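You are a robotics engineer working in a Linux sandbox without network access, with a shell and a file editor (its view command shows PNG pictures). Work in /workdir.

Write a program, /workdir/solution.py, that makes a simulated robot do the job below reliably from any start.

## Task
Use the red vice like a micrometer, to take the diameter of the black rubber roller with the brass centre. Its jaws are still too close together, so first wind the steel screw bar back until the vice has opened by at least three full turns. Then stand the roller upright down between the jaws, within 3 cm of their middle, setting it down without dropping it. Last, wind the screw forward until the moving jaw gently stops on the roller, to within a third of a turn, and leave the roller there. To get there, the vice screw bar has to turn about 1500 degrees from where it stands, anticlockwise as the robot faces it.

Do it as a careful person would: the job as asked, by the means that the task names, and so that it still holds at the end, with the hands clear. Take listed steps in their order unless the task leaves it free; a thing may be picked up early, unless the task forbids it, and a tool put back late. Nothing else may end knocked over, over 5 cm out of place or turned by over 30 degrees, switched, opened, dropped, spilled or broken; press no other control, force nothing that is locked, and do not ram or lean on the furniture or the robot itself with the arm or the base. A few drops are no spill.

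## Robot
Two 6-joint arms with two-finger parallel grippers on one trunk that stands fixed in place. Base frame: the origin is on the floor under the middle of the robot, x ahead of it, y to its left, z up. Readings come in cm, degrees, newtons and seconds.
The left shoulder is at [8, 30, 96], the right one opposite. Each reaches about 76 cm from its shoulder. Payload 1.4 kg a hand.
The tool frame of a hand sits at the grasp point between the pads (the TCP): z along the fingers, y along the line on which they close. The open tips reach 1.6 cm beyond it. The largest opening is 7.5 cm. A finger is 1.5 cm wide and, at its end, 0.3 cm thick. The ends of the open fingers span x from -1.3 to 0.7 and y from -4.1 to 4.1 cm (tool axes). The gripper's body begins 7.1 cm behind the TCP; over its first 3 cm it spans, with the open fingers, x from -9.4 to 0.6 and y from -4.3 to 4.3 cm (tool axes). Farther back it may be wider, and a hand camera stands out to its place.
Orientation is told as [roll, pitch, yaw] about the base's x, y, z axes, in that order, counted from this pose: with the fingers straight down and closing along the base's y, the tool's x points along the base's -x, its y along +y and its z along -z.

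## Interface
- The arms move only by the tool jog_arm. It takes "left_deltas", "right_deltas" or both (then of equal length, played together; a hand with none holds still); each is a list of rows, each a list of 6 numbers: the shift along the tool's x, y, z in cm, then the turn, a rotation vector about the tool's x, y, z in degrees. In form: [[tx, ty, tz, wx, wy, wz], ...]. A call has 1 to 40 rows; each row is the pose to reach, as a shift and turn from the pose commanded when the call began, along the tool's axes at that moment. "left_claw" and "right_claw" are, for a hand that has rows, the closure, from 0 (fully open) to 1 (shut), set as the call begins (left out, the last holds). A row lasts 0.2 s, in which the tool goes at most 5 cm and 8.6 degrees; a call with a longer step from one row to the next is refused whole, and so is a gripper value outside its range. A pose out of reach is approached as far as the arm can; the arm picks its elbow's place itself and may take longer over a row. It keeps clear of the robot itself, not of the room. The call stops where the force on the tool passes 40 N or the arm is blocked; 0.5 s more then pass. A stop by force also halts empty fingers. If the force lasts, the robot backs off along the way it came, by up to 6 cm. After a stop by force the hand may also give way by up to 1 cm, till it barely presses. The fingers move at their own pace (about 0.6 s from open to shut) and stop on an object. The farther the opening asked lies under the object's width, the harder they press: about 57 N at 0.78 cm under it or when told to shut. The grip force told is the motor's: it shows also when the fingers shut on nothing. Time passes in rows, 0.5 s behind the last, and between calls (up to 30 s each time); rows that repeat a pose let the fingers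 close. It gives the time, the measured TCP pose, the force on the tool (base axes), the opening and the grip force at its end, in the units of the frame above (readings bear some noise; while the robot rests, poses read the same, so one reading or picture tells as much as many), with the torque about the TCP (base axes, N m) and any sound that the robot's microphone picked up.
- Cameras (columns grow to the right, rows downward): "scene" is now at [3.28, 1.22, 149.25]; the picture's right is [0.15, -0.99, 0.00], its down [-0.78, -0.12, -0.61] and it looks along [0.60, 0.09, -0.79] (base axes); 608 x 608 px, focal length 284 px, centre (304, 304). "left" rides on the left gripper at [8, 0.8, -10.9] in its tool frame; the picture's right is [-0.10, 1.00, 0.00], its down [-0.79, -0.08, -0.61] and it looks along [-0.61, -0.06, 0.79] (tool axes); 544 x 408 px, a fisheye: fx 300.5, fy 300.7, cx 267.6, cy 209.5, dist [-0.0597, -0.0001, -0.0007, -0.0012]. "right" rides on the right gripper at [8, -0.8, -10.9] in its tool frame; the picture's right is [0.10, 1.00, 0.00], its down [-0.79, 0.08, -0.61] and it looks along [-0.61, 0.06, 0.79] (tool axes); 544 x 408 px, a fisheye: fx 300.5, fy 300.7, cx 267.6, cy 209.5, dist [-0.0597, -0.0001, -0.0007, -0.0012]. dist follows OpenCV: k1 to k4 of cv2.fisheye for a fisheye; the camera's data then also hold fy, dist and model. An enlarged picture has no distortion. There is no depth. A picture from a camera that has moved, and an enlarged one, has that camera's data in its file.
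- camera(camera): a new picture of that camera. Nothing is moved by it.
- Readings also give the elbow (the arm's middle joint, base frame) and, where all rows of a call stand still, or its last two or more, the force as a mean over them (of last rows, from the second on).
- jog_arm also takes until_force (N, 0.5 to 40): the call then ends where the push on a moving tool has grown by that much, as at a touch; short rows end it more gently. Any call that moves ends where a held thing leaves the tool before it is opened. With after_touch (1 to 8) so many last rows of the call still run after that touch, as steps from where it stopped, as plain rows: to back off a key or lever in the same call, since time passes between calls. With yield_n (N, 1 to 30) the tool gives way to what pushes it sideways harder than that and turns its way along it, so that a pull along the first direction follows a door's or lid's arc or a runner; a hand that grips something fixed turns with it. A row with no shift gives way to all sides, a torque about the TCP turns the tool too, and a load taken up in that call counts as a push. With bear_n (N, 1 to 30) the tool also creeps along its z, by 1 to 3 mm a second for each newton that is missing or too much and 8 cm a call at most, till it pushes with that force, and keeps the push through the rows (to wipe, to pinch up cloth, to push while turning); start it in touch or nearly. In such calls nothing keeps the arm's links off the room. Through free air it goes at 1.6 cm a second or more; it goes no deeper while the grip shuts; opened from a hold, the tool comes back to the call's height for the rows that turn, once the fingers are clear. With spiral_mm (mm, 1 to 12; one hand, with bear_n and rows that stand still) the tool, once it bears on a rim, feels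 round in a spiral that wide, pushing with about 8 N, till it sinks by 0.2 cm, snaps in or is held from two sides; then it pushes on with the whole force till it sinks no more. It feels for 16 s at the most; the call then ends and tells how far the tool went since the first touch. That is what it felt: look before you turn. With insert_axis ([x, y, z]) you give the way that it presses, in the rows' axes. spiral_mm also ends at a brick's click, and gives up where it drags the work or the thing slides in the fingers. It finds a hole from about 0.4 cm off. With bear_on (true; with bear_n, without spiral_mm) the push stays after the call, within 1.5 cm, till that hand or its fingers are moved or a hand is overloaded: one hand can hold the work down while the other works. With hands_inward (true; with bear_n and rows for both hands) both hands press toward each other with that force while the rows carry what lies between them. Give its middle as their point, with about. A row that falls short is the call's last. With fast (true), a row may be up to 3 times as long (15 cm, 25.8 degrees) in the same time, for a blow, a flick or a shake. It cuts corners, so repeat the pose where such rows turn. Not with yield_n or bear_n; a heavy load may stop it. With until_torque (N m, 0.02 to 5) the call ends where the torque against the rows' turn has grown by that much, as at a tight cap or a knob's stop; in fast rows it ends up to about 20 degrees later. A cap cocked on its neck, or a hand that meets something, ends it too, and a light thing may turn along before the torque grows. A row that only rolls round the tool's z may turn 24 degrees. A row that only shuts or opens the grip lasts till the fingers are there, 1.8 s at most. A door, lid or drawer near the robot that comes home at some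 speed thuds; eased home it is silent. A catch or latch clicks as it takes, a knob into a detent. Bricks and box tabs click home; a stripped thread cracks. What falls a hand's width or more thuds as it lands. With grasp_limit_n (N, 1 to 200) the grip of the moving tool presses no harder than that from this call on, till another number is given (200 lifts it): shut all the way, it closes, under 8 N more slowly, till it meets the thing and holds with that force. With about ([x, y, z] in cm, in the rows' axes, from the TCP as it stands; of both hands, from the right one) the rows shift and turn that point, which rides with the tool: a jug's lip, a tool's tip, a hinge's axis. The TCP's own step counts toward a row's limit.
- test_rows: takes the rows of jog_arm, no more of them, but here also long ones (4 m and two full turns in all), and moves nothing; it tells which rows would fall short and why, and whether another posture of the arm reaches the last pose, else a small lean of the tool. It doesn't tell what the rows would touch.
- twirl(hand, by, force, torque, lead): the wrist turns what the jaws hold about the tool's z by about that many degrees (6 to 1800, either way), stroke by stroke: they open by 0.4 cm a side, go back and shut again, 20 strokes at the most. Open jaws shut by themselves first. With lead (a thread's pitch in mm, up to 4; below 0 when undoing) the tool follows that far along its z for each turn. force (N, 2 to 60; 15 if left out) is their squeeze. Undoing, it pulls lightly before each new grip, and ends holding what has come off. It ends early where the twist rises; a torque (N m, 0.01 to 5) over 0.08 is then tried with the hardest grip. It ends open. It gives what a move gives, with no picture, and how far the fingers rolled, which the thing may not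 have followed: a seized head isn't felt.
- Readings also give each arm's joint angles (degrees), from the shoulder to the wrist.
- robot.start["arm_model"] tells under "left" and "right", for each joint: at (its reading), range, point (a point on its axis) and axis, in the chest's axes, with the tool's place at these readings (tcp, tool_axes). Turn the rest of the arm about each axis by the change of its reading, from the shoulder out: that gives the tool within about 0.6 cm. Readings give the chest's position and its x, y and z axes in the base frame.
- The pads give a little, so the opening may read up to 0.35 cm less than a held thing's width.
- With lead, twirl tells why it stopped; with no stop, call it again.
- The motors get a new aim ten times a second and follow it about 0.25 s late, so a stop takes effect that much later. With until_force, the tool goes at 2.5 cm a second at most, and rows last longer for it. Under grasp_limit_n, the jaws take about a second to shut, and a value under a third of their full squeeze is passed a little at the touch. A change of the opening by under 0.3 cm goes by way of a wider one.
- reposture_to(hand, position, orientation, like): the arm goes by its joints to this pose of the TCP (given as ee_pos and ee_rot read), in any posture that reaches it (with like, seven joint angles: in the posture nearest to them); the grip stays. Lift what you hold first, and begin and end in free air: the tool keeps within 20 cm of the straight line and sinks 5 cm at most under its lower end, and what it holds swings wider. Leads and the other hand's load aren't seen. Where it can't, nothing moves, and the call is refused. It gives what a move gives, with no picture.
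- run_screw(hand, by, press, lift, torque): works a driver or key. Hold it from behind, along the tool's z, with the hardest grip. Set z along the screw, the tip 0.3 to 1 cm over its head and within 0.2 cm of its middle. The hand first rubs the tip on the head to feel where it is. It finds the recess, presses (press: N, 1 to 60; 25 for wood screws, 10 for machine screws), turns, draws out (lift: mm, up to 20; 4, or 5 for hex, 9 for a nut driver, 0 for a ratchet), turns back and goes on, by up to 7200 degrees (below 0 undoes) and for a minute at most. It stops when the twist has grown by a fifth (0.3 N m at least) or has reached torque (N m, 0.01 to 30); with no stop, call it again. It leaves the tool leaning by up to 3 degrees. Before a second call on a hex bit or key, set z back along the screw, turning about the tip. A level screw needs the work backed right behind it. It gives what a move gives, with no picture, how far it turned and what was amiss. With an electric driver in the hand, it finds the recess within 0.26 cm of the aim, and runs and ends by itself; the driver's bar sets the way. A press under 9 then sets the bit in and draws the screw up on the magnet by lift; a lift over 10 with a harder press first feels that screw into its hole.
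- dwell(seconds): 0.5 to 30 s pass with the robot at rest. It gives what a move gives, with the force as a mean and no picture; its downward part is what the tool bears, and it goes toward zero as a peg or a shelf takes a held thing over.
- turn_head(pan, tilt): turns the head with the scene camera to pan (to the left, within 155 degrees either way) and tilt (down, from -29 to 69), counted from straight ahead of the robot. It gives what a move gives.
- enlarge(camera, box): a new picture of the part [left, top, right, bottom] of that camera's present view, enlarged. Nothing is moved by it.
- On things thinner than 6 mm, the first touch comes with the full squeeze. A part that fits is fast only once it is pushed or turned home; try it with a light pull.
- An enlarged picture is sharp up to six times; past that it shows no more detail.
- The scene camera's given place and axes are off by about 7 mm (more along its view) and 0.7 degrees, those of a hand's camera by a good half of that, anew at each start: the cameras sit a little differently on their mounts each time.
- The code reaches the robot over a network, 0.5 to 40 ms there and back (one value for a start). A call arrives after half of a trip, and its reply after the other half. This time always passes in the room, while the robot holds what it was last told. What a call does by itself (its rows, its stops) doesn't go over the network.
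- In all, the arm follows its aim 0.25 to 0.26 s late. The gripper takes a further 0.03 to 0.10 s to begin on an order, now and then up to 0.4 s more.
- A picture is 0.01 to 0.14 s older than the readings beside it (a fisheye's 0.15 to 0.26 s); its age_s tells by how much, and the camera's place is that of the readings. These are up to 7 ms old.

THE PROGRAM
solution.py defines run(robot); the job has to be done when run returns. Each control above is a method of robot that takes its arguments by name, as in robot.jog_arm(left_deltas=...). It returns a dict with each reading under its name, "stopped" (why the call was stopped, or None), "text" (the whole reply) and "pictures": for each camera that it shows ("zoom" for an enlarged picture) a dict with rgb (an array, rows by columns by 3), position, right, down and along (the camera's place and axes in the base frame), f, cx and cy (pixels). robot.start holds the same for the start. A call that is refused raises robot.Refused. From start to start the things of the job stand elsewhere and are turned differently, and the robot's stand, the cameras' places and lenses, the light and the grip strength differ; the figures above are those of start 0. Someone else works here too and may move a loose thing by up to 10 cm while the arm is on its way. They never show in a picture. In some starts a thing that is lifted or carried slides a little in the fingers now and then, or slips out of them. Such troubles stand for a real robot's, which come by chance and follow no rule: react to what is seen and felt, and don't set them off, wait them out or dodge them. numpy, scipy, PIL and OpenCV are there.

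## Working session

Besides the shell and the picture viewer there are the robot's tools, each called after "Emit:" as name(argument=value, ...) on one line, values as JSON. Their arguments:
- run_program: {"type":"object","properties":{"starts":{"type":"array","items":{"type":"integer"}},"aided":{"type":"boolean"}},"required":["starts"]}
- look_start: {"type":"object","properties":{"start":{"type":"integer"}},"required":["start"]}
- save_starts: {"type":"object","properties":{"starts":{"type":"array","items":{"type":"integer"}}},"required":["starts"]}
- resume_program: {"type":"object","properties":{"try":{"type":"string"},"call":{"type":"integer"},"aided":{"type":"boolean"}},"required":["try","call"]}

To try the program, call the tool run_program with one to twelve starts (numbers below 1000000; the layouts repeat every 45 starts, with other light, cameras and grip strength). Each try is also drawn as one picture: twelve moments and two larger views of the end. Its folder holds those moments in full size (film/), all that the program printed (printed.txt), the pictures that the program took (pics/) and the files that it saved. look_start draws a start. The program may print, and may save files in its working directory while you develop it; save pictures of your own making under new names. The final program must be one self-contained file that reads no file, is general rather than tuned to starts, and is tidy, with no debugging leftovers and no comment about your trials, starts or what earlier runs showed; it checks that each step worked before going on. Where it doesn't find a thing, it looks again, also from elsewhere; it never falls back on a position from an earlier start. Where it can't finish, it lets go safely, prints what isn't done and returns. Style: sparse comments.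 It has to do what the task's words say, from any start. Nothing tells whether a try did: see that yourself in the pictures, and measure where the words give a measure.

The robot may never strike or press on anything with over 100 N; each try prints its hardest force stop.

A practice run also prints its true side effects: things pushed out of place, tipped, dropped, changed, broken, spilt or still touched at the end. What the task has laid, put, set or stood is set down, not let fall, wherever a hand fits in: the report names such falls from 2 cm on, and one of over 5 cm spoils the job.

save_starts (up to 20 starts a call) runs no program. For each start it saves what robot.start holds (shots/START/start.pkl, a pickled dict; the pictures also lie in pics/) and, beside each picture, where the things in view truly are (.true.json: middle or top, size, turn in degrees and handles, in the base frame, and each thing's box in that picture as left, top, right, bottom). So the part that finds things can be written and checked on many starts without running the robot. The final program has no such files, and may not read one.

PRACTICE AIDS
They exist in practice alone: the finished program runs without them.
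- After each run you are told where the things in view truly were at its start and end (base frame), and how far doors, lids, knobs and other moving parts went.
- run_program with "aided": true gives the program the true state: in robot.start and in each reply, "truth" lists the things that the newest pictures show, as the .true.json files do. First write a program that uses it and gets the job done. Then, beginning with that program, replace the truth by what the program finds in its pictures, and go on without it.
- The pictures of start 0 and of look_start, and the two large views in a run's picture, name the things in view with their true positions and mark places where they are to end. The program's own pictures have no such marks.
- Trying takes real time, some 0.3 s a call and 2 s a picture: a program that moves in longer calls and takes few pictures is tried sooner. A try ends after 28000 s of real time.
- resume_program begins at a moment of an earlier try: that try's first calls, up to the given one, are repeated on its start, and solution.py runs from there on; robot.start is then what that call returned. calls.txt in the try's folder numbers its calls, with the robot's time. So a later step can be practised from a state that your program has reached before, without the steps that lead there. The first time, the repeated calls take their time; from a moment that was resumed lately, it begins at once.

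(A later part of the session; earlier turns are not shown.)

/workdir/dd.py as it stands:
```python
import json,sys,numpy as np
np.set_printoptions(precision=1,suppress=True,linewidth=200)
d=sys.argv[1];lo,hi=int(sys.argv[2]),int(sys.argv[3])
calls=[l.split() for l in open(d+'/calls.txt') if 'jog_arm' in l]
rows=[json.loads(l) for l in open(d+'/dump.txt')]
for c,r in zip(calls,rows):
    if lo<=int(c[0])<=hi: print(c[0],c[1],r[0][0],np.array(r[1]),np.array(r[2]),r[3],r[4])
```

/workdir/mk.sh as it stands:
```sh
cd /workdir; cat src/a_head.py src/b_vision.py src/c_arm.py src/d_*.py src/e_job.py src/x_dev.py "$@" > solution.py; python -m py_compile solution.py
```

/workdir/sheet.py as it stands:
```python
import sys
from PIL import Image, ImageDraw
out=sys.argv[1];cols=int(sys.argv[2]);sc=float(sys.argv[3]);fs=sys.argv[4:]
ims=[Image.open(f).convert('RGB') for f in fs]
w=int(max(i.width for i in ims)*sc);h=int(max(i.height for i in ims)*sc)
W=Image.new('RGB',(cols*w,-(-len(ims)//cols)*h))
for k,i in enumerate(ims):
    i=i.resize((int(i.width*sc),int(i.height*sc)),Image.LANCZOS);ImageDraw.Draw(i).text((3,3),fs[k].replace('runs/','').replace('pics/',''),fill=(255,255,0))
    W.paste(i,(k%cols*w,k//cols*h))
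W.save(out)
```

Emit:
run_program(starts=[1229,1230,1236,1225,1217,1221,1245,1258,1255,1259,1240,1254])

```text
start 1229: the program ran to its end; ended at 576 s after 448 calls; force stops 0; side effects: none; picture: runs/034_start1229/film.png
truly, at the start (base frame, cm): vice screw bar middle [50.0, 0.9, 89.6], turned to 2880.0 degrees (shut 0.0, open 200.0); bumper roller middle [70.4, -16.8, 88.9], turned -138.0 degrees; vice jaw middle [55.3, -4.4, 92.0], slid to 4.8 (shut 0.0, open 8.0); bushed bracket middle [31.3, -45.0, 86.7], turned -131.0 degrees; pressed-in bush middle [31.1, -45.3, 87.7], slid to 0.0 (shut 0.0, open 1.0); air press left button middle [48.2, -48.2, 88.6], slid to -0.0 (shut 0.0, open 0.4); bushed bracket middle [20.0, -56.3, 86.7], turned -129.0 degrees; pressed-in bush middle [19.8, -56.6, 87.7], slid to 0.0 (shut 0.0, open 1.0); air press pressure dial middle [26.9, -67.9, 89.1], turned to 0.0 degrees (shut 0.0, open 120.0)
truly, at the end (base frame, cm): vice screw bar middle [49.8, 1.1, 89.6], turned to 3014.7 degrees (shut 0.0, open 200.0); bumper roller middle [56.7, -5.8, 95.1], turned -169.0 degrees; vice jaw middle [55.1, -4.2, 92.0], slid to 5.02 (shut 0.0, open 8.0); pressed-in bush middle [19.8, -56.6, 87.7], slid to 0.0 (shut 0.0, open 1.0); pressed-in bush middle [31.1, -45.3, 87.7], slid to 0.0 (shut 0.0, open 1.0); bushed bracket middle [20.0, -56.3, 86.7], turned -129.0 degrees; bushed bracket middle [31.3, -45.0, 86.7], turned -131.0 degrees; air press pressure dial middle [26.9, -67.9, 89.1], turned to 0.0 degrees (shut 0.0, open 120.0); pressed-in bearing middle [9.2, -68.6, 87.6], slid to 0.0 (shut 0.0, open 0.8); idler pulley middle [9.2, -68.6, 86.3], turned -135.0 degrees; air press left button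 middle [48.2, -48.2, 88.6], slid to -0.0 (shut 0.0, open 0.4); air press right button middle [19.9, -76.5, 88.6], slid to -0.0 (shut 0.0, open 0.4); air press ram middle [43.1, -71.4, 106.9], slid to -0.0 (shut 0.0, open 8.7)
truly, parts that move: vice screw bar turns from 0 (shut) to 200 (open) degrees: 2880 at the start, 2880 to 4327 on the way, 3014.7 at the end; vice jaw slides from 0 (shut) to 80 (open) mm: 48 at the start, 48 to 72.1 on the way, 50.2 at the end; pressed-in bush slides from 0 (shut) to 10 (open) mm: 0 at the start, 0 to 0 on the way, 0 at the end; air press left button slides from 0 (shut) to 4 (open) mm: -0 at the start, -0 to -0 on the way, -0 at the end; air press pressure dial turns from 0 (shut) to 120 (open) degrees: 0 at the start, 0 to 0 on the way, 0 at the end; air press ram slides from 0 (shut) to 87 (open) mm: -0 at the start, -0 to -0 on the way, -0 at the end; pressed-in bearing slides from 0 (shut) to 8 (open) mm: 0 at the start, 0 to 0 on the way, 0 at the end; air press right button slides from 0 (shut) to 4 (open) mm: -0 at the start, -0 to -0 on the way, -0 at the end
The vice reads 5.2 cm on the roller.

start 1230: the program ran to its end; ended at 550 s after 433 calls; force stops 0; side effects: none; picture: runs/034_start1230/film.png
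truly, at the start (base frame, cm): vice screw bar middle [50.0, 0.9, 89.6], turned to 2880.0 degrees (shut 0.0, open 200.0); bumper roller middle [76.7, -21.5, 88.9], turned 31.0 degrees; vice jaw middle [55.3, -4.4, 92.0], slid to 4.8 (shut 0.0, open 8.0); bushed bracket middle [31.3, -45.0, 86.7], turned -131.0 degrees; pressed-in bush middle [31.1, -45.3, 87.7], slid to 0.0 (shut 0.0, open 1.0); air press left button middle [48.2, -48.2, 88.6], slid to -0.0 (shut 0.0, open 0.4); bushed bracket middle [20.0, -56.3, 86.7], turned -129.0 degrees; pressed-in bush middle [19.8, -56.6, 87.7], slid to 0.0 (shut 0.0, open 1.0); air press pressure dial middle [26.9, -67.9, 89.1], turned to 0.0 degrees (shut 0.0, open 120.0)
truly, at the end (base frame, cm): vice screw bar middle [49.8, 1.1, 89.6], turned to 3013.6 degrees (shut 0.0, open 200.0); bumper roller middle [56.8, -5.8, 95.1], turned -19.0 degrees; vice jaw middle [55.1, -4.2, 92.0], slid to 5.02 (shut 0.0, open 8.0); pressed-in bush middle [19.8, -56.6, 87.7], slid to 0.0 (shut 0.0, open 1.0); pressed-in bush middle [31.1, -45.3, 87.7], slid to 0.0 (shut 0.0, open 1.0); bushed bracket middle [20.0, -56.3, 86.7], turned -129.0 degrees; bushed bracket middle [31.3, -45.0, 86.7], turned -131.0 degrees; air press pressure dial middle [26.9, -67.9, 89.1], turned to 0.0 degrees (shut 0.0, open 120.0); pressed-in bearing middle [9.2, -68.6, 87.6], slid to 0.0 (shut 0.0, open 0.8); idler pulley middle [9.2, -68.6, 86.3], turned -135.0 degrees; air press left button middle [48.2, -48.2, 88.6], slid to -0.0 (shut 0.0, open 0.4); air press right button middle [19.9, -76.5, 88.6], slid to -0.0 (shut 0.0, open 0.4); air press ram middle [43.1, -71.4, 106.9], slid to -0.0 (shut 0.0, open 8.7)
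truly, parts that move: vice screw bar turns from 0 (shut) to 200 (open) degrees: 2880 at the start, 2880 to 4323.1 on the way, 3013.6 at the end; vice jaw slides from 0 (shut) to 80 (open) mm: 48 at the start, 48 to 72.1 on the way, 50.2 at the end; pressed-in bush slides from 0 (shut) to 10 (open) mm: 0 at the start, 0 to 0 on the way, 0 at the end; air press left button slides from 0 (shut) to 4 (open) mm: -0 at the start, -0 to -0 on the way, -0 at the end; air press pressure dial turns from 0 (shut) to 120 (open) degrees: 0 at the start, 0 to 0 on the way, 0 at the end; air press ram slides from 0 (shut) to 87 (open) mm: -0 at the start, -0 to -0 on the way, -0 at the end; pressed-in bearing slides from 0 (shut) to 8 (open) mm: 0 at the start, 0 to 0 on the way, 0 at the end; demagnetiser hold button slides from 0 (shut) to 4 (open) mm: -0 at the start, -0 to -0 on the way, -0 at the end
The vice reads 5.2 cm on the roller.

start 1236: the program ran to its end; ended at 570 s after 452 calls; force stops 0; side effects: none; picture: runs/034_start1236/film.png
truly, at the start (base frame, cm): vice screw bar middle [50.0, 0.9, 89.6], turned to 2880.0 degrees (shut 0.0, open 200.0); bumper roller middle [76.7, -19.6, 88.9], turned -116.0 degrees; vice jaw middle [55.3, -4.4, 92.0], slid to 4.8 (shut 0.0, open 8.0); bushed bracket middle [31.3, -45.0, 86.7], turned -131.0 degrees; pressed-in bush middle [31.1, -45.3, 87.7], slid to 0.0 (shut 0.0, open 1.0); air press left button middle [48.2, -48.2, 88.6], slid to -0.0 (shut 0.0, open 0.4); bushed bracket middle [20.0, -56.3, 86.7], turned -129.0 degrees; pressed-in bush middle [19.8, -56.6, 87.7], slid to 0.0 (shut 0.0, open 1.0); air press pressure dial middle [26.9, -67.9, 89.1], turned to 0.0 degrees (shut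 0.0, open 120.0)
truly, at the end (base frame, cm): vice screw bar middle [49.8, 1.1, 89.6], turned to 3011.2 degrees (shut 0.0, open 200.0); bumper roller middle [56.6, -5.9, 95.1], turned -146.0 degrees; vice jaw middle [55.1, -4.2, 92.0], slid to 5.02 (shut 0.0, open 8.0); pressed-in bush middle [19.8, -56.6, 87.7], slid to 0.0 (shut 0.0, open 1.0); bushed bracket middle [20.0, -56.3, 86.7], turned -129.0 degrees; pressed-in bush middle [31.1, -45.3, 87.7], slid to 0.0 (shut 0.0, open 1.0); bushed bracket middle [31.3, -45.0, 86.7], turned -131.0 degrees; air press pressure dial middle [26.9, -67.9, 89.1], turned to 0.0 degrees (shut 0.0, open 120.0); pressed-in bearing middle [9.2, -68.6, 87.6], slid to 0.0 (shut 0.0, open 0.8); idler pulley middle [9.2, -68.6, 86.3], turned -135.0 degrees; air press right button middle [19.9, -76.5, 88.6], slid to -0.0 (shut 0.0, open 0.4); air press ram middle [43.1, -71.4, 106.9], slid to -0.0 (shut 0.0, open 8.7); air press left button middle [48.2, -48.2, 88.6], slid to -0.0 (shut 0.0, open 0.4)
truly, parts that move: vice screw bar turns from 0 (shut) to 200 (open) degrees: 2880 at the start, 2880 to 4320.9 on the way, 3011.2 at the end; vice jaw slides from 0 (shut) to 80 (open) mm: 48 at the start, 48 to 72 on the way, 50.2 at the end; pressed-in bush slides from 0 (shut) to 10 (open) mm: 0 at the start, 0 to 0 on the way, 0 at the end; air press left button slides from 0 (shut) to 4 (open) mm: -0 at the start, -0 to -0 on the way, -0 at the end; air press pressure dial turns from 0 (shut) to 120 (open) degrees: 0 at the start, 0 to 0 on the way, 0 at the end; air press ram slides from 0 (shut) to 87 (open) mm: -0 at the start, -0 to -0 on the way, -0 at the end; air press right button slides from 0 (shut) to 4 (open) mm: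 -0 at the start, -0 to -0 on the way, -0 at the end; pressed-in bearing slides from 0 (shut) to 8 (open) mm: 0 at the start, 0 to 0 on the way, 0 at the end
The vice reads 5.2 cm on the roller.

start 1225: the program ran to its end; ended at 561 s after 445 calls; force stops 0; side effects: none; picture: runs/034_start1225/film.png
truly, at the start (base frame, cm): vice screw bar middle [55.6, -6.6, 89.6], turned to 2880.0 degrees (shut 0.0, open 200.0); bumper roller middle [70.2, 17.5, 88.9], turned -154.0 degrees; vice jaw middle [60.9, -1.3, 92.0], slid to 4.8 (shut 0.0, open 8.0); drive shaft middle [46.7, 34.1, 86.2], turned -44.0 degrees; drive shaft middle [52.3, 40.0, 86.2], turned -41.0 degrees; demagnetiser hold button middle [68.2, 47.0, 89.3], slid to -0.0 (shut 0.0, open 0.4)
truly, at the end (base frame, cm): vice screw bar middle [55.5, -6.7, 89.6], turned to 3014.9 degrees (shut 0.0, open 200.0); bumper roller middle [62.6, 0.0, 95.1], turned -166.0 degrees; vice jaw middle [60.8, -1.5, 92.0], slid to 5.02 (shut 0.0, open 8.0); belt pulley middle [12.2, 67.1, 86.3], turned -48.0 degrees; runout gauge zero button middle [40.1, 66.5, 95.0], slid to -0.0 (shut 0.0, open 0.4); drive shaft middle [46.7, 34.1, 86.2], turned -44.0 degrees; drive shaft middle [52.3, 40.0, 86.2], turned -41.0 degrees
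truly, parts that move: vice screw bar turns from 0 (shut) to 200 (open) degrees: 2880 at the start, 2880 to 4324.2 on the way, 3014.9 at the end; vice jaw slides from 0 (shut) to 80 (open) mm: 48 at the start, 48 to 72.1 on the way, 50.2 at the end; demagnetiser hold button slides from 0 (shut) to 4 (open) mm: -0 at the start, -0 to -0 on the way, -0 at the end; runout gauge zero button slides from 0 (shut) to 4 (open) mm: -0 at the start, -0 to -0 on the way, -0 at the end; air press left button slides from 0 (shut) to 4 (open) mm: -0 at the start, -0 to -0 on the way, -0 at the end; runout gauge power switch turns from 0 (shut) to 90 (open) degrees: 90 at the start, 90 to 90 on the way, 90 at the end; pressed-in bush slides from 0 (shut) to 10 (open) mm: 0 at the start, 0 to 0 on the way, 0 at the end
The vice reads 5.2 cm on the roller.

start 1217: the program ran to its end; ended at 560 s after 446 calls; force stops 0; side effects: none; picture: runs/034_start1217/film.png
truly, at the start (base frame, cm): vice screw bar middle [48.6, 0.5, 89.6], turned to 2880.0 degrees (shut 0.0, open 200.0); bumper roller middle [67.5, 23.3, 88.9], turned 23.0 degrees; vice jaw middle [53.9, 5.8, 92.0], slid to 4.8 (shut 0.0, open 8.0); drive shaft middle [39.7, 41.1, 86.2], turned -44.0 degrees; drive shaft middle [45.3, 47.0, 86.2], turned -41.0 degrees; demagnetiser hold button middle [61.1, 54.0, 89.3], slid to -0.0 (shut 0.0, open 0.4); runout gauge zero button middle [33.0, 73.6, 95.0], slid to -0.0 (shut 0.0, open 0.4)
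truly, at the end (base frame, cm): vice screw bar middle [48.4, 0.3, 89.6], turned to 3019.4 degrees (shut 0.0, open 200.0); bumper roller middle [55.2, 7.3, 95.1], turned 56.0 degrees; vice jaw middle [53.7, 5.6, 92.0], slid to 5.03 (shut 0.0, open 8.0); drive shaft middle [39.7, 41.1, 86.2], turned -44.0 degrees; drive shaft middle [45.3, 47.0, 86.2], turned -41.0 degrees; demagnetiser hold button middle [61.1, 54.0, 89.3], slid to -0.0 (shut 0.0, open 0.4)
truly, parts that move: vice screw bar turns from 0 (shut) to 200 (open) degrees: 2880 at the start, 2880 to 4330 on the way, 3019.4 at the end; vice jaw slides from 0 (shut) to 80 (open) mm: 48 at the start, 48 to 72.2 on the way, 50.3 at the end; demagnetiser hold button slides from 0 (shut) to 4 (open) mm: -0 at the start, -0 to -0 on the way, -0 at the end; runout gauge zero button slides from 0 (shut) to 4 (open) mm: -0 at the start, -0 to -0 on the way, -0 at the end; runout gauge power switch turns from 0 (shut) to 90 (open) degrees: 90 at the start, 90 to 90 on the way, 90 at the end; air press left button slides from 0 (shut) to 4 (open) mm: -0 at the start, -0 to -0 on the way, -0 at the end; pressed-in bush slides from 0 (shut) to 10 (open) mm: 0 at the start, 0 to 0 on the way, 0 at the end
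The vice reads 5.2 cm on the roller.

start 1221: the program ran to its end; ended at 625 s after 490 calls; force stops 0; side effects: none; picture: runs/034_start1221/film.png
truly, at the start (base frame, cm): vice screw bar middle [39.7, -24.0, 89.6], turned to 2880.0 degrees (shut 0.0, open 200.0); bumper roller middle [77.8, -20.3, 88.9], turned -161.0 degrees; vice jaw middle [47.2, -24.0, 92.0], slid to 4.8 (shut 0.0, open 8.0); belt pulley middle [61.0, 58.8, 86.3], turned -93.0 degrees; drive shaft middle [74.1, 14.9, 86.2], turned -89.0 degrees; runout gauge zero button middle [80.4, 38.7, 95.0], slid to -0.0 (shut 0.0, open 0.4); drive shaft middle [82.2, 15.1, 86.2], turned -86.0 degrees
truly, at the end (base frame, cm): vice screw bar middle [39.5, -24.0, 89.6], turned to 3008.3 degrees (shut 0.0, open 200.0); bumper roller middle [49.2, -24.1, 95.1], turned -146.0 degrees; vice jaw middle [46.9, -24.0, 92.0], slid to 5.01 (shut 0.0, open 8.0)
truly, parts that move: vice screw bar turns from 0 (shut) to 200 (open) degrees: 2880 at the start, 2880 to 4321.3 on the way, 3008.3 at the end; vice jaw slides from 0 (shut) to 80 (open) mm: 48 at the start, 48 to 72 on the way, 50.1 at the end; runout gauge zero button slides from 0 (shut) to 4 (open) mm: -0 at the start, -0 to -0 on the way, -0 at the end; demagnetiser hold button slides from 0 (shut) to 4 (open) mm: -0 at the start, -0 to -0 on the way, -0 at the end; air press left button slides from 0 (shut) to 4 (open) mm: -0 at the start, -0 to -0 on the way, -0 at the end
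The vice reads 5.2 cm on the roller.

start 1245: the program ran to its end; ended at 655 s after 506 calls; force stops 4, the hardest at 40 N; side effects: none; picture: runs/034_start1245/film.png
truly, at the start (base frame, cm): vice screw bar middle [39.7, -24.0, 89.6], turned to 2880.0 degrees (shut 0.0, open 200.0); bumper roller middle [71.6, -20.5, 88.9], turned 103.0 degrees; vice jaw middle [47.2, -24.0, 92.0], slid to 4.8 (shut 0.0, open 8.0); drive shaft middle [65.2, 14.9, 86.2], turned -89.0 degrees; belt pulley middle [61.0, 58.8, 86.3], turned -93.0 degrees; drive shaft middle [73.3, 15.1, 86.2], turned -86.0 degrees; runout gauge zero button middle [80.4, 38.7, 95.0], slid to -0.0 (shut 0.0, open 0.4)
truly, at the end (base frame, cm): vice screw bar middle [39.5, -24.0, 89.6], turned to 3015.7 degrees (shut 0.0, open 200.0); bumper roller middle [49.2, -23.9, 95.1], turned 79.0 degrees; vice jaw middle [46.9, -24.0, 92.0], slid to 5.03 (shut 0.0, open 8.0)
truly, parts that move: vice screw bar turns from 0 (shut) to 200 (open) degrees: 2880 at the start, 2880 to 4322.1 on the way, 3015.7 at the end; vice jaw slides from 0 (shut) to 80 (open) mm: 48 at the start, 48 to 72 on the way, 50.3 at the end; runout gauge zero button slides from 0 (shut) to 4 (open) mm: -0 at the start, -0 to -0 on the way, -0 at the end; demagnetiser hold button slides from 0 (shut) to 4 (open) mm: -0 at the start, -0 to -0 on the way, -0 at the end; air press left button slides from 0 (shut) to 4 (open) mm: -0 at the start, -0 to -0 on the way, -0 at the end; pressed-in bush slides from 0 (shut) to 10 (open) mm: 0 at the start, 0 to 0 on the way, 0 at the end
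The vice reads 5.2 cm on the roller.

start 1258: the program ran to its end; ended at 612 s after 470 calls; force stops 0; side effects: none; picture: runs/034_start1258/film.png
truly, at the start (base frame, cm): vice screw bar middle [45.0, 11.1, 89.6], turned to 2880.0 degrees (shut 0.0, open 200.0); bumper roller middle [61.7, 35.6, 88.9], turned -140.0 degrees; vice jaw middle [50.3, 16.4, 92.0], slid to 4.8 (shut 0.0, open 8.0); drive shaft middle [36.6, 57.6, 86.2], turned -44.0 degrees; drive shaft middle [42.2, 63.6, 86.2], turned -41.0 degrees; demagnetiser hold button middle [57.6, 64.6, 89.3], slid to -0.0 (shut 0.0, open 0.4)
truly, at the end (base frame, cm): vice screw bar middle [44.9, 10.9, 89.6], turned to 3013.8 degrees (shut 0.0, open 200.0); bumper roller middle [51.5, 18.0, 95.1], turned -124.0 degrees; vice jaw middle [50.2, 16.2, 92.0], slid to 5.02 (shut 0.0, open 8.0); drive shaft middle [36.6, 57.6, 86.2], turned -44.0 degrees; drive shaft middle [42.2, 63.6, 86.2], turned -41.0 degrees; demagnetiser hold button middle [57.6, 64.6, 89.3], slid to -0.0 (shut 0.0, open 0.4)
truly, parts that move: vice screw bar turns from 0 (shut) to 200 (open) degrees: 2880 at the start, 2880 to 4334.8 on the way, 3013.8 at the end; vice jaw slides from 0 (shut) to 80 (open) mm: 48 at the start, 48 to 72.2 on the way, 50.2 at the end; demagnetiser hold button slides from 0 (shut) to 4 (open) mm: -0 at the start, -0 to -0 on the way, -0 at the end; runout gauge zero button slides from 0 (shut) to 4 (open) mm: -0 at the start, -0 to -0 on the way, -0 at the end; air press left button slides from 0 (shut) to 4 (open) mm: -0 at the start, -0 to -0 on the way, -0 at the end; pressed-in bush slides from 0 (shut) to 10 (open) mm: 0 at the start, 0 to 0 on the way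, 0 at the end
The vice reads 5.2 cm on the roller.

start 1255: the program ran to its end; ended at 617 s after 450 calls; force stops 0; side effects: none; picture: runs/034_start1255/film.png
truly, at the start (base frame, cm): vice screw bar middle [39.7, -29.0, 89.6], turned to 2880.0 degrees (shut 0.0, open 200.0); bumper roller middle [69.8, -26.9, 88.9], turned -5.0 degrees; vice jaw middle [47.2, -29.0, 92.0], slid to 4.8 (shut 0.0, open 8.0); belt pulley middle [61.0, 53.8, 86.3], turned -93.0 degrees; drive shaft middle [66.4, 9.9, 86.2], turned -89.0 degrees; drive shaft middle [74.5, 10.1, 86.2], turned -86.0 degrees; runout gauge zero button middle [80.4, 33.7, 95.0], slid to -0.0 (shut 0.0, open 0.4); bushed bracket middle [59.0, -74.7, 86.7], turned -86.0 degrees; belt pulley middle [60.8, 65.9, 86.3], turned -87.0 degrees; pressed-in bush middle [59.0, -75.0, 87.7], slid to 0.0 (shut 0.0, open 1.0); runout gauge power switch middle [79.9, 49.3, 95.0], turned to 90.0 degrees (shut 0.0, open 90.0)
truly, at the end (base frame, cm): vice screw bar middle [39.5, -29.0, 89.6], turned to 3007.4 degrees (shut 0.0, open 200.0); bumper roller middle [49.2, -29.0, 95.1], turned 34.0 degrees; vice jaw middle [46.9, -29.0, 92.0], slid to 5.01 (shut 0.0, open 8.0); belt pulley middle [61.0, 53.8, 86.3], turned -93.0 degrees
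truly, parts that move: vice screw bar turns from 0 (shut) to 200 (open) degrees: 2880 at the start, 2880 to 4322 on the way, 3007.4 at the end; vice jaw slides from 0 (shut) to 80 (open) mm: 48 at the start, 48 to 72 on the way, 50.1 at the end; runout gauge zero button slides from 0 (shut) to 4 (open) mm: -0 at the start, -0 to -0 on the way, -0 at the end; pressed-in bush slides from 0 (shut) to 10 (open) mm: 0 at the start, 0 to 0 on the way, 0 at the end; runout gauge power switch turns from 0 (shut) to 90 (open) degrees: 90 at the start, 90 to 90 on the way, 90 at the end; demagnetiser hold button slides from 0 (shut) to 4 (open) mm: -0 at the start, -0 to -0 on the way, -0 at the end; air press left button slides from 0 (shut) to 4 (open) mm: -0 at the start, -0 to -0 on the way, -0 at the end
The vice reads 5.2 cm on the roller.

start 1259: the program ran to its end; ended at 544 s after 425 calls; force stops 0; side effects: none; picture: runs/034_start1259/film.png
truly, at the start (base frame, cm): vice screw bar middle [55.6, 0.5, 89.6], turned to 2880.0 degrees (shut 0.0, open 200.0); bumper roller middle [74.1, 24.3, 88.9], turned -28.0 degrees; vice jaw middle [60.9, 5.8, 92.0], slid to 4.8 (shut 0.0, open 8.0); drive shaft middle [51.1, 50.9, 86.2], turned -44.0 degrees; drive shaft middle [56.6, 56.8, 86.2], turned -41.0 degrees; demagnetiser hold button middle [68.2, 54.0, 89.3], slid to -0.0 (shut 0.0, open 0.4); runout gauge zero button middle [40.1, 73.6, 95.0], slid to -0.0 (shut 0.0, open 0.4)
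truly, at the end (base frame, cm): vice screw bar middle [55.5, 0.3, 89.6], turned to 3016.1 degrees (shut 0.0, open 200.0); bumper roller middle [62.3, 7.3, 95.1], turned -3.0 degrees; vice jaw middle [60.8, 5.6, 92.0], slid to 5.03 (shut 0.0, open 8.0); runout gauge zero button middle [40.1, 73.6, 95.0], slid to -0.0 (shut 0.0, open 0.4); drive shaft middle [51.1, 50.9, 86.2], turned -44.0 degrees; drive shaft middle [56.6, 56.8, 86.2], turned -41.0 degrees
truly, parts that move: vice screw bar turns from 0 (shut) to 200 (open) degrees: 2880 at the start, 2880 to 4321.4 on the way, 3016.1 at the end; vice jaw slides from 0 (shut) to 80 (open) mm: 48 at the start, 48 to 72 on the way, 50.3 at the end; demagnetiser hold button slides from 0 (shut) to 4 (open) mm: -0 at the start, -0 to -0 on the way, -0 at the end; runout gauge zero button slides from 0 (shut) to 4 (open) mm: -0 at the start, -0 to -0 on the way, -0 at the end; runout gauge power switch turns from 0 (shut) to 90 (open) degrees: 90 at the start, 90 to 90 on the way, 90 at the end; air press left button slides from 0 (shut) to 4 (open) mm: -0 at the start, -0 to -0 on the way, -0 at the end; pressed-in bush slides from 0 (shut) to 10 (open) mm: 0 at the start, 0 to 0 on the way, 0 at the end
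The vice reads 5.2 cm on the roller.

start 1240: the program ran to its end; ended at 545 s after 429 calls; force stops 0; side effects: none; picture: runs/034_start1240/film.png
truly, at the start (base frame, cm): vice screw bar middle [55.6, -6.6, 89.6], turned to 2880.0 degrees (shut 0.0, open 200.0); bumper roller middle [78.5, 25.0, 88.9], turned 37.0 degrees; vice jaw middle [60.9, -1.3, 92.0], slid to 4.8 (shut 0.0, open 8.0); drive shaft middle [49.1, 41.9, 86.2], turned -44.0 degrees; drive shaft middle [54.7, 47.7, 86.2], turned -41.0 degrees; demagnetiser hold button middle [68.2, 47.0, 89.3], slid to -0.0 (shut 0.0, open 0.4)
truly, at the end (base frame, cm): vice screw bar middle [55.5, -6.7, 89.6], turned to 3016.9 degrees (shut 0.0, open 200.0); bumper roller middle [62.3, 0.3, 95.1], turned 45.0 degrees; vice jaw middle [60.8, -1.5, 92.0], slid to 5.03 (shut 0.0, open 8.0); belt pulley middle [12.2, 67.1, 86.3], turned -48.0 degrees; runout gauge zero button middle [40.1, 66.5, 95.0], slid to -0.0 (shut 0.0, open 0.4); drive shaft middle [49.1, 41.9, 86.2], turned -44.0 degrees; drive shaft middle [54.7, 47.7, 86.2], turned -41.0 degrees
truly, parts that move: vice screw bar turns from 0 (shut) to 200 (open) degrees: 2880 at the start, 2880 to 4322.2 on the way, 3016.9 at the end; vice jaw slides from 0 (shut) to 80 (open) mm: 48 at the start, 48 to 72 on the way, 50.3 at the end; demagnetiser hold button slides from 0 (shut) to 4 (open) mm: -0 at the start, -0 to -0 on the way, -0 at the end; runout gauge power switch turns from 0 (shut) to 90 (open) degrees: 90 at the start, 90 to 90 on the way, 90 at the end; runout gauge zero button slides from 0 (shut) to 4 (open) mm: -0 at the start, -0 to -0 on the way, -0 at the end; air press left button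 slides from 0 (shut) to 4 (open) mm: -0 at the start, -0 to -0 on the way, -0 at the end
The vice reads 5.2 cm on the roller.

start 1254: the program ran to its end; ended at 576 s after 443 calls; force stops 0; side effects: none; picture: runs/034_start1254/film.png
truly, at the start (base frame, cm): vice screw bar middle [48.6, 7.6, 89.6], turned to 2880.0 degrees (shut 0.0, open 200.0); bumper roller middle [75.8, 37.2, 88.9], turned 134.0 degrees; vice jaw middle [53.9, 12.8, 92.0], slid to 4.8 (shut 0.0, open 8.0); drive shaft middle [40.0, 54.0, 86.2], turned -44.0 degrees; drive shaft middle [45.5, 59.8, 86.2], turned -41.0 degrees; demagnetiser hold button middle [61.1, 61.1, 89.3], slid to -0.0 (shut 0.0, open 0.4)
truly, at the end (base frame, cm): vice screw bar middle [48.4, 7.4, 89.6], turned to 3014.0 degrees (shut 0.0, open 200.0); bumper roller middle [55.3, 14.3, 95.1], turned 146.0 degrees; vice jaw middle [53.7, 12.7, 92.0], slid to 5.02 (shut 0.0, open 8.0); drive shaft middle [40.0, 54.0, 86.2], turned -44.0 degrees; drive shaft middle [45.5, 59.8, 86.2], turned -41.0 degrees; belt pulley middle [5.1, 81.2, 86.3], turned -48.0 degrees
truly, parts that move: vice screw bar turns from 0 (shut) to 200 (open) degrees: 2880 at the start, 2880 to 4325.3 on the way, 3014 at the end; vice jaw slides from 0 (shut) to 80 (open) mm: 48 at the start, 48 to 72.1 on the way, 50.2 at the end; demagnetiser hold button slides from 0 (shut) to 4 (open) mm: -0 at the start, -0 to -0 on the way, -0 at the end; runout gauge zero button slides from 0 (shut) to 4 (open) mm: -0 at the start, -0 to -0 on the way, -0 at the end; runout gauge power switch turns from 0 (shut) to 90 (open) degrees: 90 at the start, 90 to 90 on the way, 90 at the end; air press left button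 slides from 0 (shut) to 4 (open) mm: -0 at the start, -0 to -0 on the way, -0 at the end; pressed-in bush slides from 0 (shut) to 10 (open) mm: 0 at the start, 0 to 0 on the way, 0 at the end
The vice reads 5.2 cm on the roller.
```

```bash
cd /workdir && fs=""; for d in runs/033_* runs/034_*; do fs="$fs $(ls $d/pics/*_zoom.png | tail -2 | head -1)"; done; python sheet.py v/a.png 6 0.42 $fs
```

```text
(no output)
```

View /workdir/v/a.png

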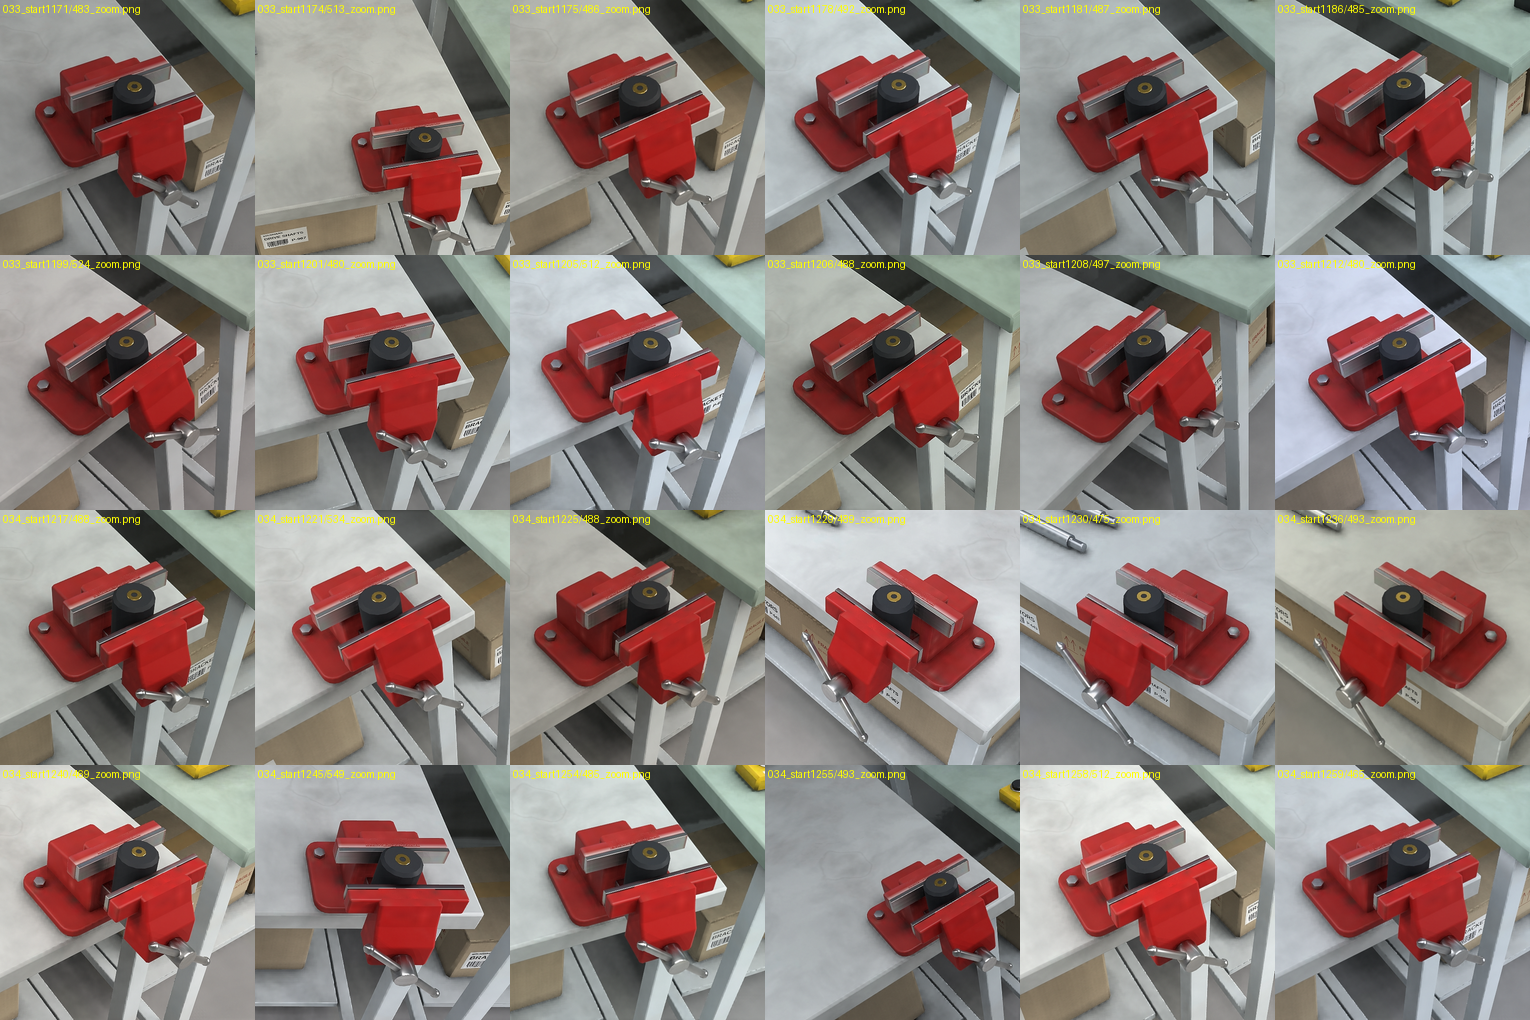

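```bash
cd /workdir && sh mk.sh; ls runs/034_start1245/pics | grep png | sed 's/.png//' | tr '\n' ' '
```

```text
000_left 000_right 000_scene 007_scene 008_zoom 013_right 018_right 034_right 055_right 076_right 098_right 118_right 138_right 158_right 177_right 194_right 197_scene 198_zoom 199_scene 200_zoom 204_right 211_right 215_right 220_scene 221_zoom 222_zoom 224_scene 225_zoom 226_zoom 228_scene 229_zoom 230_zoom 232_scene 234_scene 235_zoom 236_zoom 238_scene 239_zoom 240_zoom 245_scene 246_zoom 250_right 257_right 262_right 265_right 278_right 282_right 287_right 303_scene 304_zoom 308_left 313_left 325_left 346_left 367_left 388_left 409_left 430_left 450_left 471_left 498_left 501_scene 502_zoom 507_left 511_left 524_left 534_left 544_left 548_scene 549_zoom 550_scene 551_zoom 
```

Emit:
run_program(starts=[1245], aided=true)

```text
start 1245: the program ran to its end; ended at 749 s after 574 calls; force stops 16, the hardest at 41 N; side effects: none; picture: runs/035_start1245/film.png
truly, at the start (base frame, cm): vice screw bar middle [39.7, -24.0, 89.6], turned to 2880.0 degrees (shut 0.0, open 200.0); bumper roller middle [71.6, -20.5, 88.9], turned 103.0 degrees; vice jaw middle [47.2, -24.0, 92.0], slid to 4.8 (shut 0.0, open 8.0); drive shaft middle [65.2, 14.9, 86.2], turned -89.0 degrees; belt pulley middle [61.0, 58.8, 86.3], turned -93.0 degrees; drive shaft middle [73.3, 15.1, 86.2], turned -86.0 degrees; runout gauge zero button middle [80.4, 38.7, 95.0], slid to -0.0 (shut 0.0, open 0.4)
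truly, at the end (base frame, cm): vice screw bar middle [39.5, -24.0, 89.6], turned to 3011.7 degrees (shut 0.0, open 200.0); bumper roller middle [49.2, -24.2, 95.1], turned 146.0 degrees; vice jaw middle [46.9, -24.0, 92.0], slid to 5.02 (shut 0.0, open 8.0)
truly, parts that move: vice screw bar turns from 0 (shut) to 200 (open) degrees: 2880 at the start, 2880 to 4322.2 on the way, 3011.7 at the end; vice jaw slides from 0 (shut) to 80 (open) mm: 48 at the start, 48 to 72 on the way, 50.2 at the end; runout gauge zero button slides from 0 (shut) to 4 (open) mm: -0 at the start, -0 to -0 on the way, -0 at the end; demagnetiser hold button slides from 0 (shut) to 4 (open) mm: -0 at the start, -0 to -0 on the way, -0 at the end; air press left button slides from 0 (shut) to 4 (open) mm: -0 at the start, -0 to -0 on the way, -0 at the end; pressed-in bush slides from 0 (shut) to 10 (open) mm: 0 at the start, 0 to 0 on the way, 0 at the end
The vice reads 5.2 cm on the roller.
```

```bash
cd /workdir && cp final_c.py solution.py; grep -n 'STOPPED\|TROUBLE\|NOTE\|^move\|^roller\|^watch\|^gripped\|^shift' runs/035_start1245/log.txt | cut -c1-200
```

```text
141:roller [19.43  3.49 -4.63] [-0.1  -0.22 -0.  ] [19.55  3.5  -4.6 ] tilt 0
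142:move 20 right [25.   1.6  0.5] -34 -1
147:watch [ 0.65 -0.13  0.23] [-0.01 -0.6   0.  ] 0.95 52 hand [14.96  6.41  8.53] [19.55  3.5  -4.6 ] tilt 0
148:move 34 right [25.   1.1  0. ] 44 4
149:STOPPED call 180 jog_arm stopped in row 13 (right hand): the force on the tool passed its limit at 40 N (the readings are from after the stop); the commanded pose is now the measured one
150:STOPPED call 181 jog_arm stopped in row 6 (right hand): the force on the tool passed its limit at 40 N (the readings are from after the stop); the commanded pose is now the measured one
153:watch [-0. -0.  0.] [0. 0. 0.] 0.0 0 hand [ 9.09 18.84  4.06] [19.55  3.5  -4.6 ] tilt 0
154:TROUBLE the roller is not where it stood [19.55  3.5  -4.6 ] tilt 0
155:STOPPED call 184 jog_arm stopped in row 9 (right hand): the force on the tool passed its limit at 40 N (the readings are from after the stop); the commanded pose is now the measured one
156:STOPPED call 185 jog_arm stopped in row 6 (right hand): the force on the tool passed its limit at 40 N (the readings are from after the stop); the commanded pose is now the measured one
162:roller [19.43  3.49 -4.63] [-0.1  -0.21  0.  ] [19.55  3.5  -4.6 ] tilt 0
163:move 29 right [22.5  1.6  0.5] -34 -1
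168:watch [ 0.67 -0.18  0.25] [ 0.17 -0.64  0.  ] 0.94 46 hand [14.81  6.75  9.16] [19.55  3.5  -4.6 ] tilt 0
169:move 36 right [25.   1.1  0. ] 44 4
170:STOPPED call 200 jog_arm stopped in row 13 (right hand): the force on the tool passed its limit at 40 N (the readings are from after the stop); the commanded pose is now the measured one
171:STOPPED call 201 jog_arm stopped in row 6 (right hand): the force on the tool passed its limit at 40 N (the readings are from after the stop); the commanded pose is now the measured one
172:NOTE call 201 right hand out of reach, approached as far as the arm can row 6 (row 6: the arm is stretched; short by 1.8 cm and 3.0 degrees)
175:watch [ 0. -0.  0.] [0. 0. 0.] 0.0 0 hand [12.63 17.24  4.59] [19.55  3.5  -4.6 ] tilt 0
176:TROUBLE the roller is not where it stood [19.55  3.5  -4.6 ] tilt 0
177:STOPPED call 204 jog_arm stopped in row 9 (right hand): the force on the tool passed its limit at 40 N (the readings are from after the stop); the commanded pose is now the measured one
178:STOPPED call 205 jog_arm stopped in row 6 (right hand): the force on the tool passed its limit at 40 N (the readings are from after the stop); the commanded pose is now the measured one
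179:STOPPED call 206 jog_arm stopped in row 6 (right hand): the force on the tool passed its limit at 40 N (the readings are from after the stop); the commanded pose is now the measured one
206:STOPPED call 228 jog_arm stopped in row 4 (right hand): the force on the tool passed its limit at 40 N (the readings are from after the stop); the commanded pose is now the measured one
207:TROUBLE the right arm was stopped on its way [19.55  3.5  -4.6 ] tilt 0
213:roller [19.43  3.5  -4.63] [-0.18 -0.19 -0.  ] [19.55  3.5  -4.6 ] tilt 0
214:move 31 right [22.5  1.1  1. ] -34 9
219:watch [ 0.65 -0.1   0.3 ] [ 0.15 -0.61  0.  ] 0.9 46 hand [14.98  6.5   8.94] [19.55  3.5  -4.6 ] tilt 0
220:move 35 right [25.   1.1  0. ] 44 4
221:STOPPED call 247 jog_arm stopped in row 13 (right hand): the force on the tool passed its limit at 40 N (the readings are from after the stop); the commanded pose is now the measured one
222:STOPPED call 248 jog_arm stopped in row 6 (right hand): the force on the tool passed its limit at 40 N (the readings are from after the stop); the commanded pose is now the measured one
223:NOTE call 248 right hand out of reach, approached as far as the arm can row 6 (row 6: the arm is stretched; short by 1.1 cm and 2.0 degrees)
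226:watch [ 0. -0.  0.] [0. 0. 0.] 0.0 0 hand [10.09 19.1   4.42] [19.55  3.5  -4.6 ] tilt 0
227:TROUBLE the roller is not where it stood [19.55  3.5  -4.6 ] tilt 0
228:STOPPED call 251 jog_arm stopped in row 9 (right hand): the force on the tool passed its limit at 40 N (the readings are from after the stop); the commanded pose is now the measured one
229:STOPPED call 252 jog_arm stopped in row 7 (right hand): the force on the tool passed its limit at 41 N (the readings are from after the stop); the commanded pose is now the measured one
230:STOPPED call 253 jog_arm stopped in row 6 (right hand): the force on the tool passed its limit at 40 N (the readings are from after the stop); the commanded pose is now the measured one
257:STOPPED call 275 jog_arm stopped in row 4 (right hand): the force on the tool passed its limit at 40 N (the readings are from after the stop); the commanded pose is now the measured one
258:TROUBLE the right arm was stopped on its way [19.55  3.5  -4.6 ] tilt 0
264:roller [19.44  3.51 -4.63] [-0.21 -0.19 -0.  ] [19.55  3.5  -4.6 ] tilt 0
265:move 30 right [22.5  1.1  1. ] -34 9
270:watch [ 0.64 -0.34  0.28] [ 0.19 -0.56  0.  ] 0.9 44 hand [15.07  6.65  9.02] [19.55  3.5  -4.6 ] tilt 0
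271:move 35 right [20.   1.1  0.5] -34 9
274:watch [ 0.    0.11 -0.03] [ 0.19 -0.55  0.  ] 0.89 50 hand [18.65  4.1   5.36] [19.55  3.5  -4.6 ] tilt 0
277:watch [-0.24  0.24 -0.2 ] [-0.1  -0.43  0.  ] 0.91 58 hand [19.61  3.52  2.37] [19.55  3.5  -4.6 ] tilt 0
279:gripped 5.13 [6.02 0.1  2.77] [19.25  3.4  -4.5 ] tilt 1
314:roller [-2.98 -0.64  1.59] [-0.2  0.1 -0. ] [-3.75 -0.2   1.6 ] tilt 0
509:roller [-2.79 -0.2   1.59] [-0.31  0.13 -0.  ] [-2.85 -0.2   1.6 ] tilt 0
```

```bash
cd /workdir && python dd.py runs/035_start1245 174 188 | cut -c1-190; python dd.py runs/035_start1245 203 208 | cut -c1-190; python dd.py runs/035_start1245 227 231 | cut -c1-190; sed -n '143,161p' runs/035_start1245/log.txt | cut -c1-170; sed -n '180,212p' runs/035_start1245/log.txt | grep -v PIC | cut -c1-120 | head -20; grep -h '^move' runs/0[23]*/log.txt | awk '{y=$(NF-1); if (NR%1==0) printf "%s ", y}' | cut -c1-600
```

```text
174 249.7 r [ 12.1 -26.1 128.6  13.8 -12.6   6.8] [ 11.9 -26.3 128.8  13.7 -12.    6.7] [-1.3, 0.3, -2.6] [0.02, -0.09, 0.03]
175 252.5 r [ 21.2  56.1  39.6  36.4 -47.6  33.4] [ 21.1  54.8  41.   36.5 -47.2  33.5] [-13.2, -5.9, -0.9] [-0.01, 0.12, -0.01]
176 253.2 r [ 21.2  56.1  39.6  36.4 -47.6  33.4] [ 21.1  55.   40.7  36.5 -47.3  33.6] [-5.6, -2.4, -0.3] [0.01, 0.08, 0.07]
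177 254.0 r [ 21.2  57.   38.7  36.4 -47.7  33.4] [ 21.1  55.9  40.   36.4 -47.3  33.6] [-8.4, -3.5, -2.1] [0.03, 0.07, 0.02]
180 262.2 r [ -0.7  60.   42.9  21.1  39.1 -21.1] [12.3 52.1 55.3 21.2 37.8 10.7] [-5.4, -0.1, 0.0] [-0.01, 0.06, -0.44]
181 263.8 r [ -3.   81.3   0.6  43.3  41.3 -26.8] [12.3 59.8 41.3 38.6 45.7  6.6] [2.9, 2.6, 0.1] [-0.07, 0.2, -0.42]
184 267.1 r [ 9.3 42.2 44.1 55.7 47.6  3.3] [14.  52.7 52.2 29.9 46.8 -3. ] [-6.2, -0.9, -2.3] [0.08, -0.11, 0.1]
185 268.7 r [-52.2 -26.1 113.1  63.    0.1  -0.1] [12.8 47.  59.2 27.9 43.9 -0.3] [-10.5, -1.5, 0.0] [-0.04, 0.06, -0.02]
186 273.6 r [-52.2 -26.1 113.1  63.    0.1  -0.1] [-50.4 -24.7 113.9  60.1  -0.6   0.3] [3.7, -0.9, 3.5] [-0.04, -0.05, -0.03]
204 303.0 r [ 8.4 43.1 44.3 46.9 46.1 -6.3] [ 12.1  53.9  50.7  24.1  47.2 -11.4] [-10.3, -1.3, -2.5] [-0.06, -0.12, 0.08]
205 304.6 r [-52.2 -26.1 113.1  63.    0.1  -0.1] [ 11.8  50.8  56.1  16.5  47.6 -11.1] [-4.1, -0.5, -1.7] [-0.1, -0.05, 0.07]
206 306.3 r [-52.2 -26.1 113.1  63.    0.1  -0.1] [ 11.7  48.6  59.9  11.1  48.2 -11.3] [-4.9, 1.0, -1.3] [0.01, -0.06, 0.08]
228 323.8 r [ 7.2  3.4 69.1 69.5 -0.3  2.2] [ 13.   46.6  60.8  10.3  39.7 -14.9] [-5.0, -0.5, -1.8] [-0.06, -0.04, 0.09]
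229 325.7 r [ 13.   46.9  44.8  26.1  39.7 -14.9] [ 13.2  48.4  40.1  32.2  38.7 -13.9] [-14.3, -3.0, -4.9] [0.02, -0.14, 0.05]
230 331.3 r [-52.2 -26.1 113.1  63.    0.1  -0.1] [-49.8 -24.7 103.   73.6  -5.    1.5] [2.9, -1.4, 4.0] [0.03, -0.04, 0.02]
231 332.0 r [-52.2 -26.1 113.1  63.    0.1  -0.1] [-52.  -26.2 113.   63.4  -0.9   0.2] [3.3, -1.8, 4.1] [0.05, 0.1, -0.06]
PIC call 173 camera right t None wall 627
sight True 0.96 117 7.4 [ 1.3  -0.59 -1.02] [ 0.89  1.69 -0.84]
  close_in [14.96  6.4   8.51] miss [0.06 0.03 0.  ] sag [ 0.19  0.1  -0.29] [-0.15 -0.04 -0.03] [-8.4 -3.5 -2.1]
PIC call 179 camera right t None wall 648
watch [ 0.65 -0.13  0.23] [-0.01 -0.6   0.  ] 0.95 52 hand [14.96  6.41  8.53] [19.55  3.5  -4.6 ] tilt 0
move 34 right [25.   1.1  0. ] 44 4
STOPPED call 180 jog_arm stopped in row 13 (right hand): the force on the tool passed its limit at 40 N (the readings are from after the stop); the commanded pose is now 
STOPPED call 181 jog_arm stopped in row 6 (right hand): the force on the tool passed its limit at 40 N (the readings are from after the stop); the commanded pose is now t
  close_in [ 8.57 18.58  4.03] miss [ 10.56 -16.05   1.27] sag [ 2.5  -2.5  -0.37] [-2.55 -2.45  1.9 ] [2.9 2.6 0.1]
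PIC call 183 camera right t None wall 677
watch [-0. -0.  0.] [0. 0. 0.] 0.0 0 hand [ 9.09 18.84  4.06] [19.55  3.5  -4.6 ] tilt 0
TROUBLE the roller is not where it stood [19.55  3.5  -4.6 ] tilt 0
STOPPED call 184 jog_arm stopped in row 9 (right hand): the force on the tool passed its limit at 40 N (the readings are from after the stop); the commanded pose is now t
STOPPED call 185 jog_arm stopped in row 6 (right hand): the force on the tool passed its limit at 40 N (the readings are from after the stop); the commanded pose is now t
PIC call 187 camera scene t None wall 703
PIC call 188 enlarge scene t None wall 705
overview [ 50.98 -23.52  90.39] 7.39 7.4 0.85 237
  roller? [19.43  3.49 -4.63] 1.0 64 True 42
  roller? [19.42  3.5  -4.62] 1.0 64 True 40
overview [ 51.   -23.53  90.36] 7.4 7.4 0.72 203
overview [ 51.06 -23.56  90.25] 7.36 7.4 0.73 205
overview [ 51.08 -24.26  90.  ] 7.37 7.4 0.77 189
overview [ 51.09 -24.28  89.96] 7.34 7.4 0.84 232
overview [ 50.93 -23.6   90.46] 7.38 7.4 0.75 206
overview [ 51.   -23.63  90.36] 7.35 7.4 0.77 210
overview [ 51.27 -23.29  90.46] 7.38 7.4 0.56 149
overview [ 51.22 -23.31  90.5 ] 7.33 7.4 0.6 165
overview [ 50.92 -23.92  90.16] 7.38 7.4 0.77 220
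overview [ 50.94 -23.96  90.11] 7.36 7.4 0.79 226
STOPPED call 228 jog_arm stopped in row 4 (right hand): the force on the tool passed its limit at 40 N (the readings are
TROUBLE the right arm was stopped on its way [19.55  3.5  -4.6 ] tilt 0
overview [ 50.93 -23.93  90.15] 7.38 7.4 0.85 241
  roller? [19.43  3.5  -4.63] 1.0 65 True 40
  roller? [19.42  3.5  -4.62] 1.0 65 True 38
-40.07653688746911 -40.079403148428284 -16.371759355603086 -16.373891687613963 -16.3746588970128 -16.378986520188484 -38.82531175762957 -38.93403808576469 -38.93898071110829 -40 -40 -36 -36 -16 34 -16 -11 -11 -6 -16 -11 -39 -39 -50 -50 -25 -35 -35 -44 -44 -17 -22 -42 -42 -40 -40 49 44 -35 -35 -11 37 30 -1 -16 -14 -11 -12 -12 -15 -15 -12 -12 -23 -13 -37 -37 -37 -37 -39 -37 -40 -40 -40 -37 -49 -52 -32 -32 -41 -41 -41 -39 -34 -34 -46 -46 -41 -41 -38 -36 -34 44 -34 44 -34 44 -34 -34 
```

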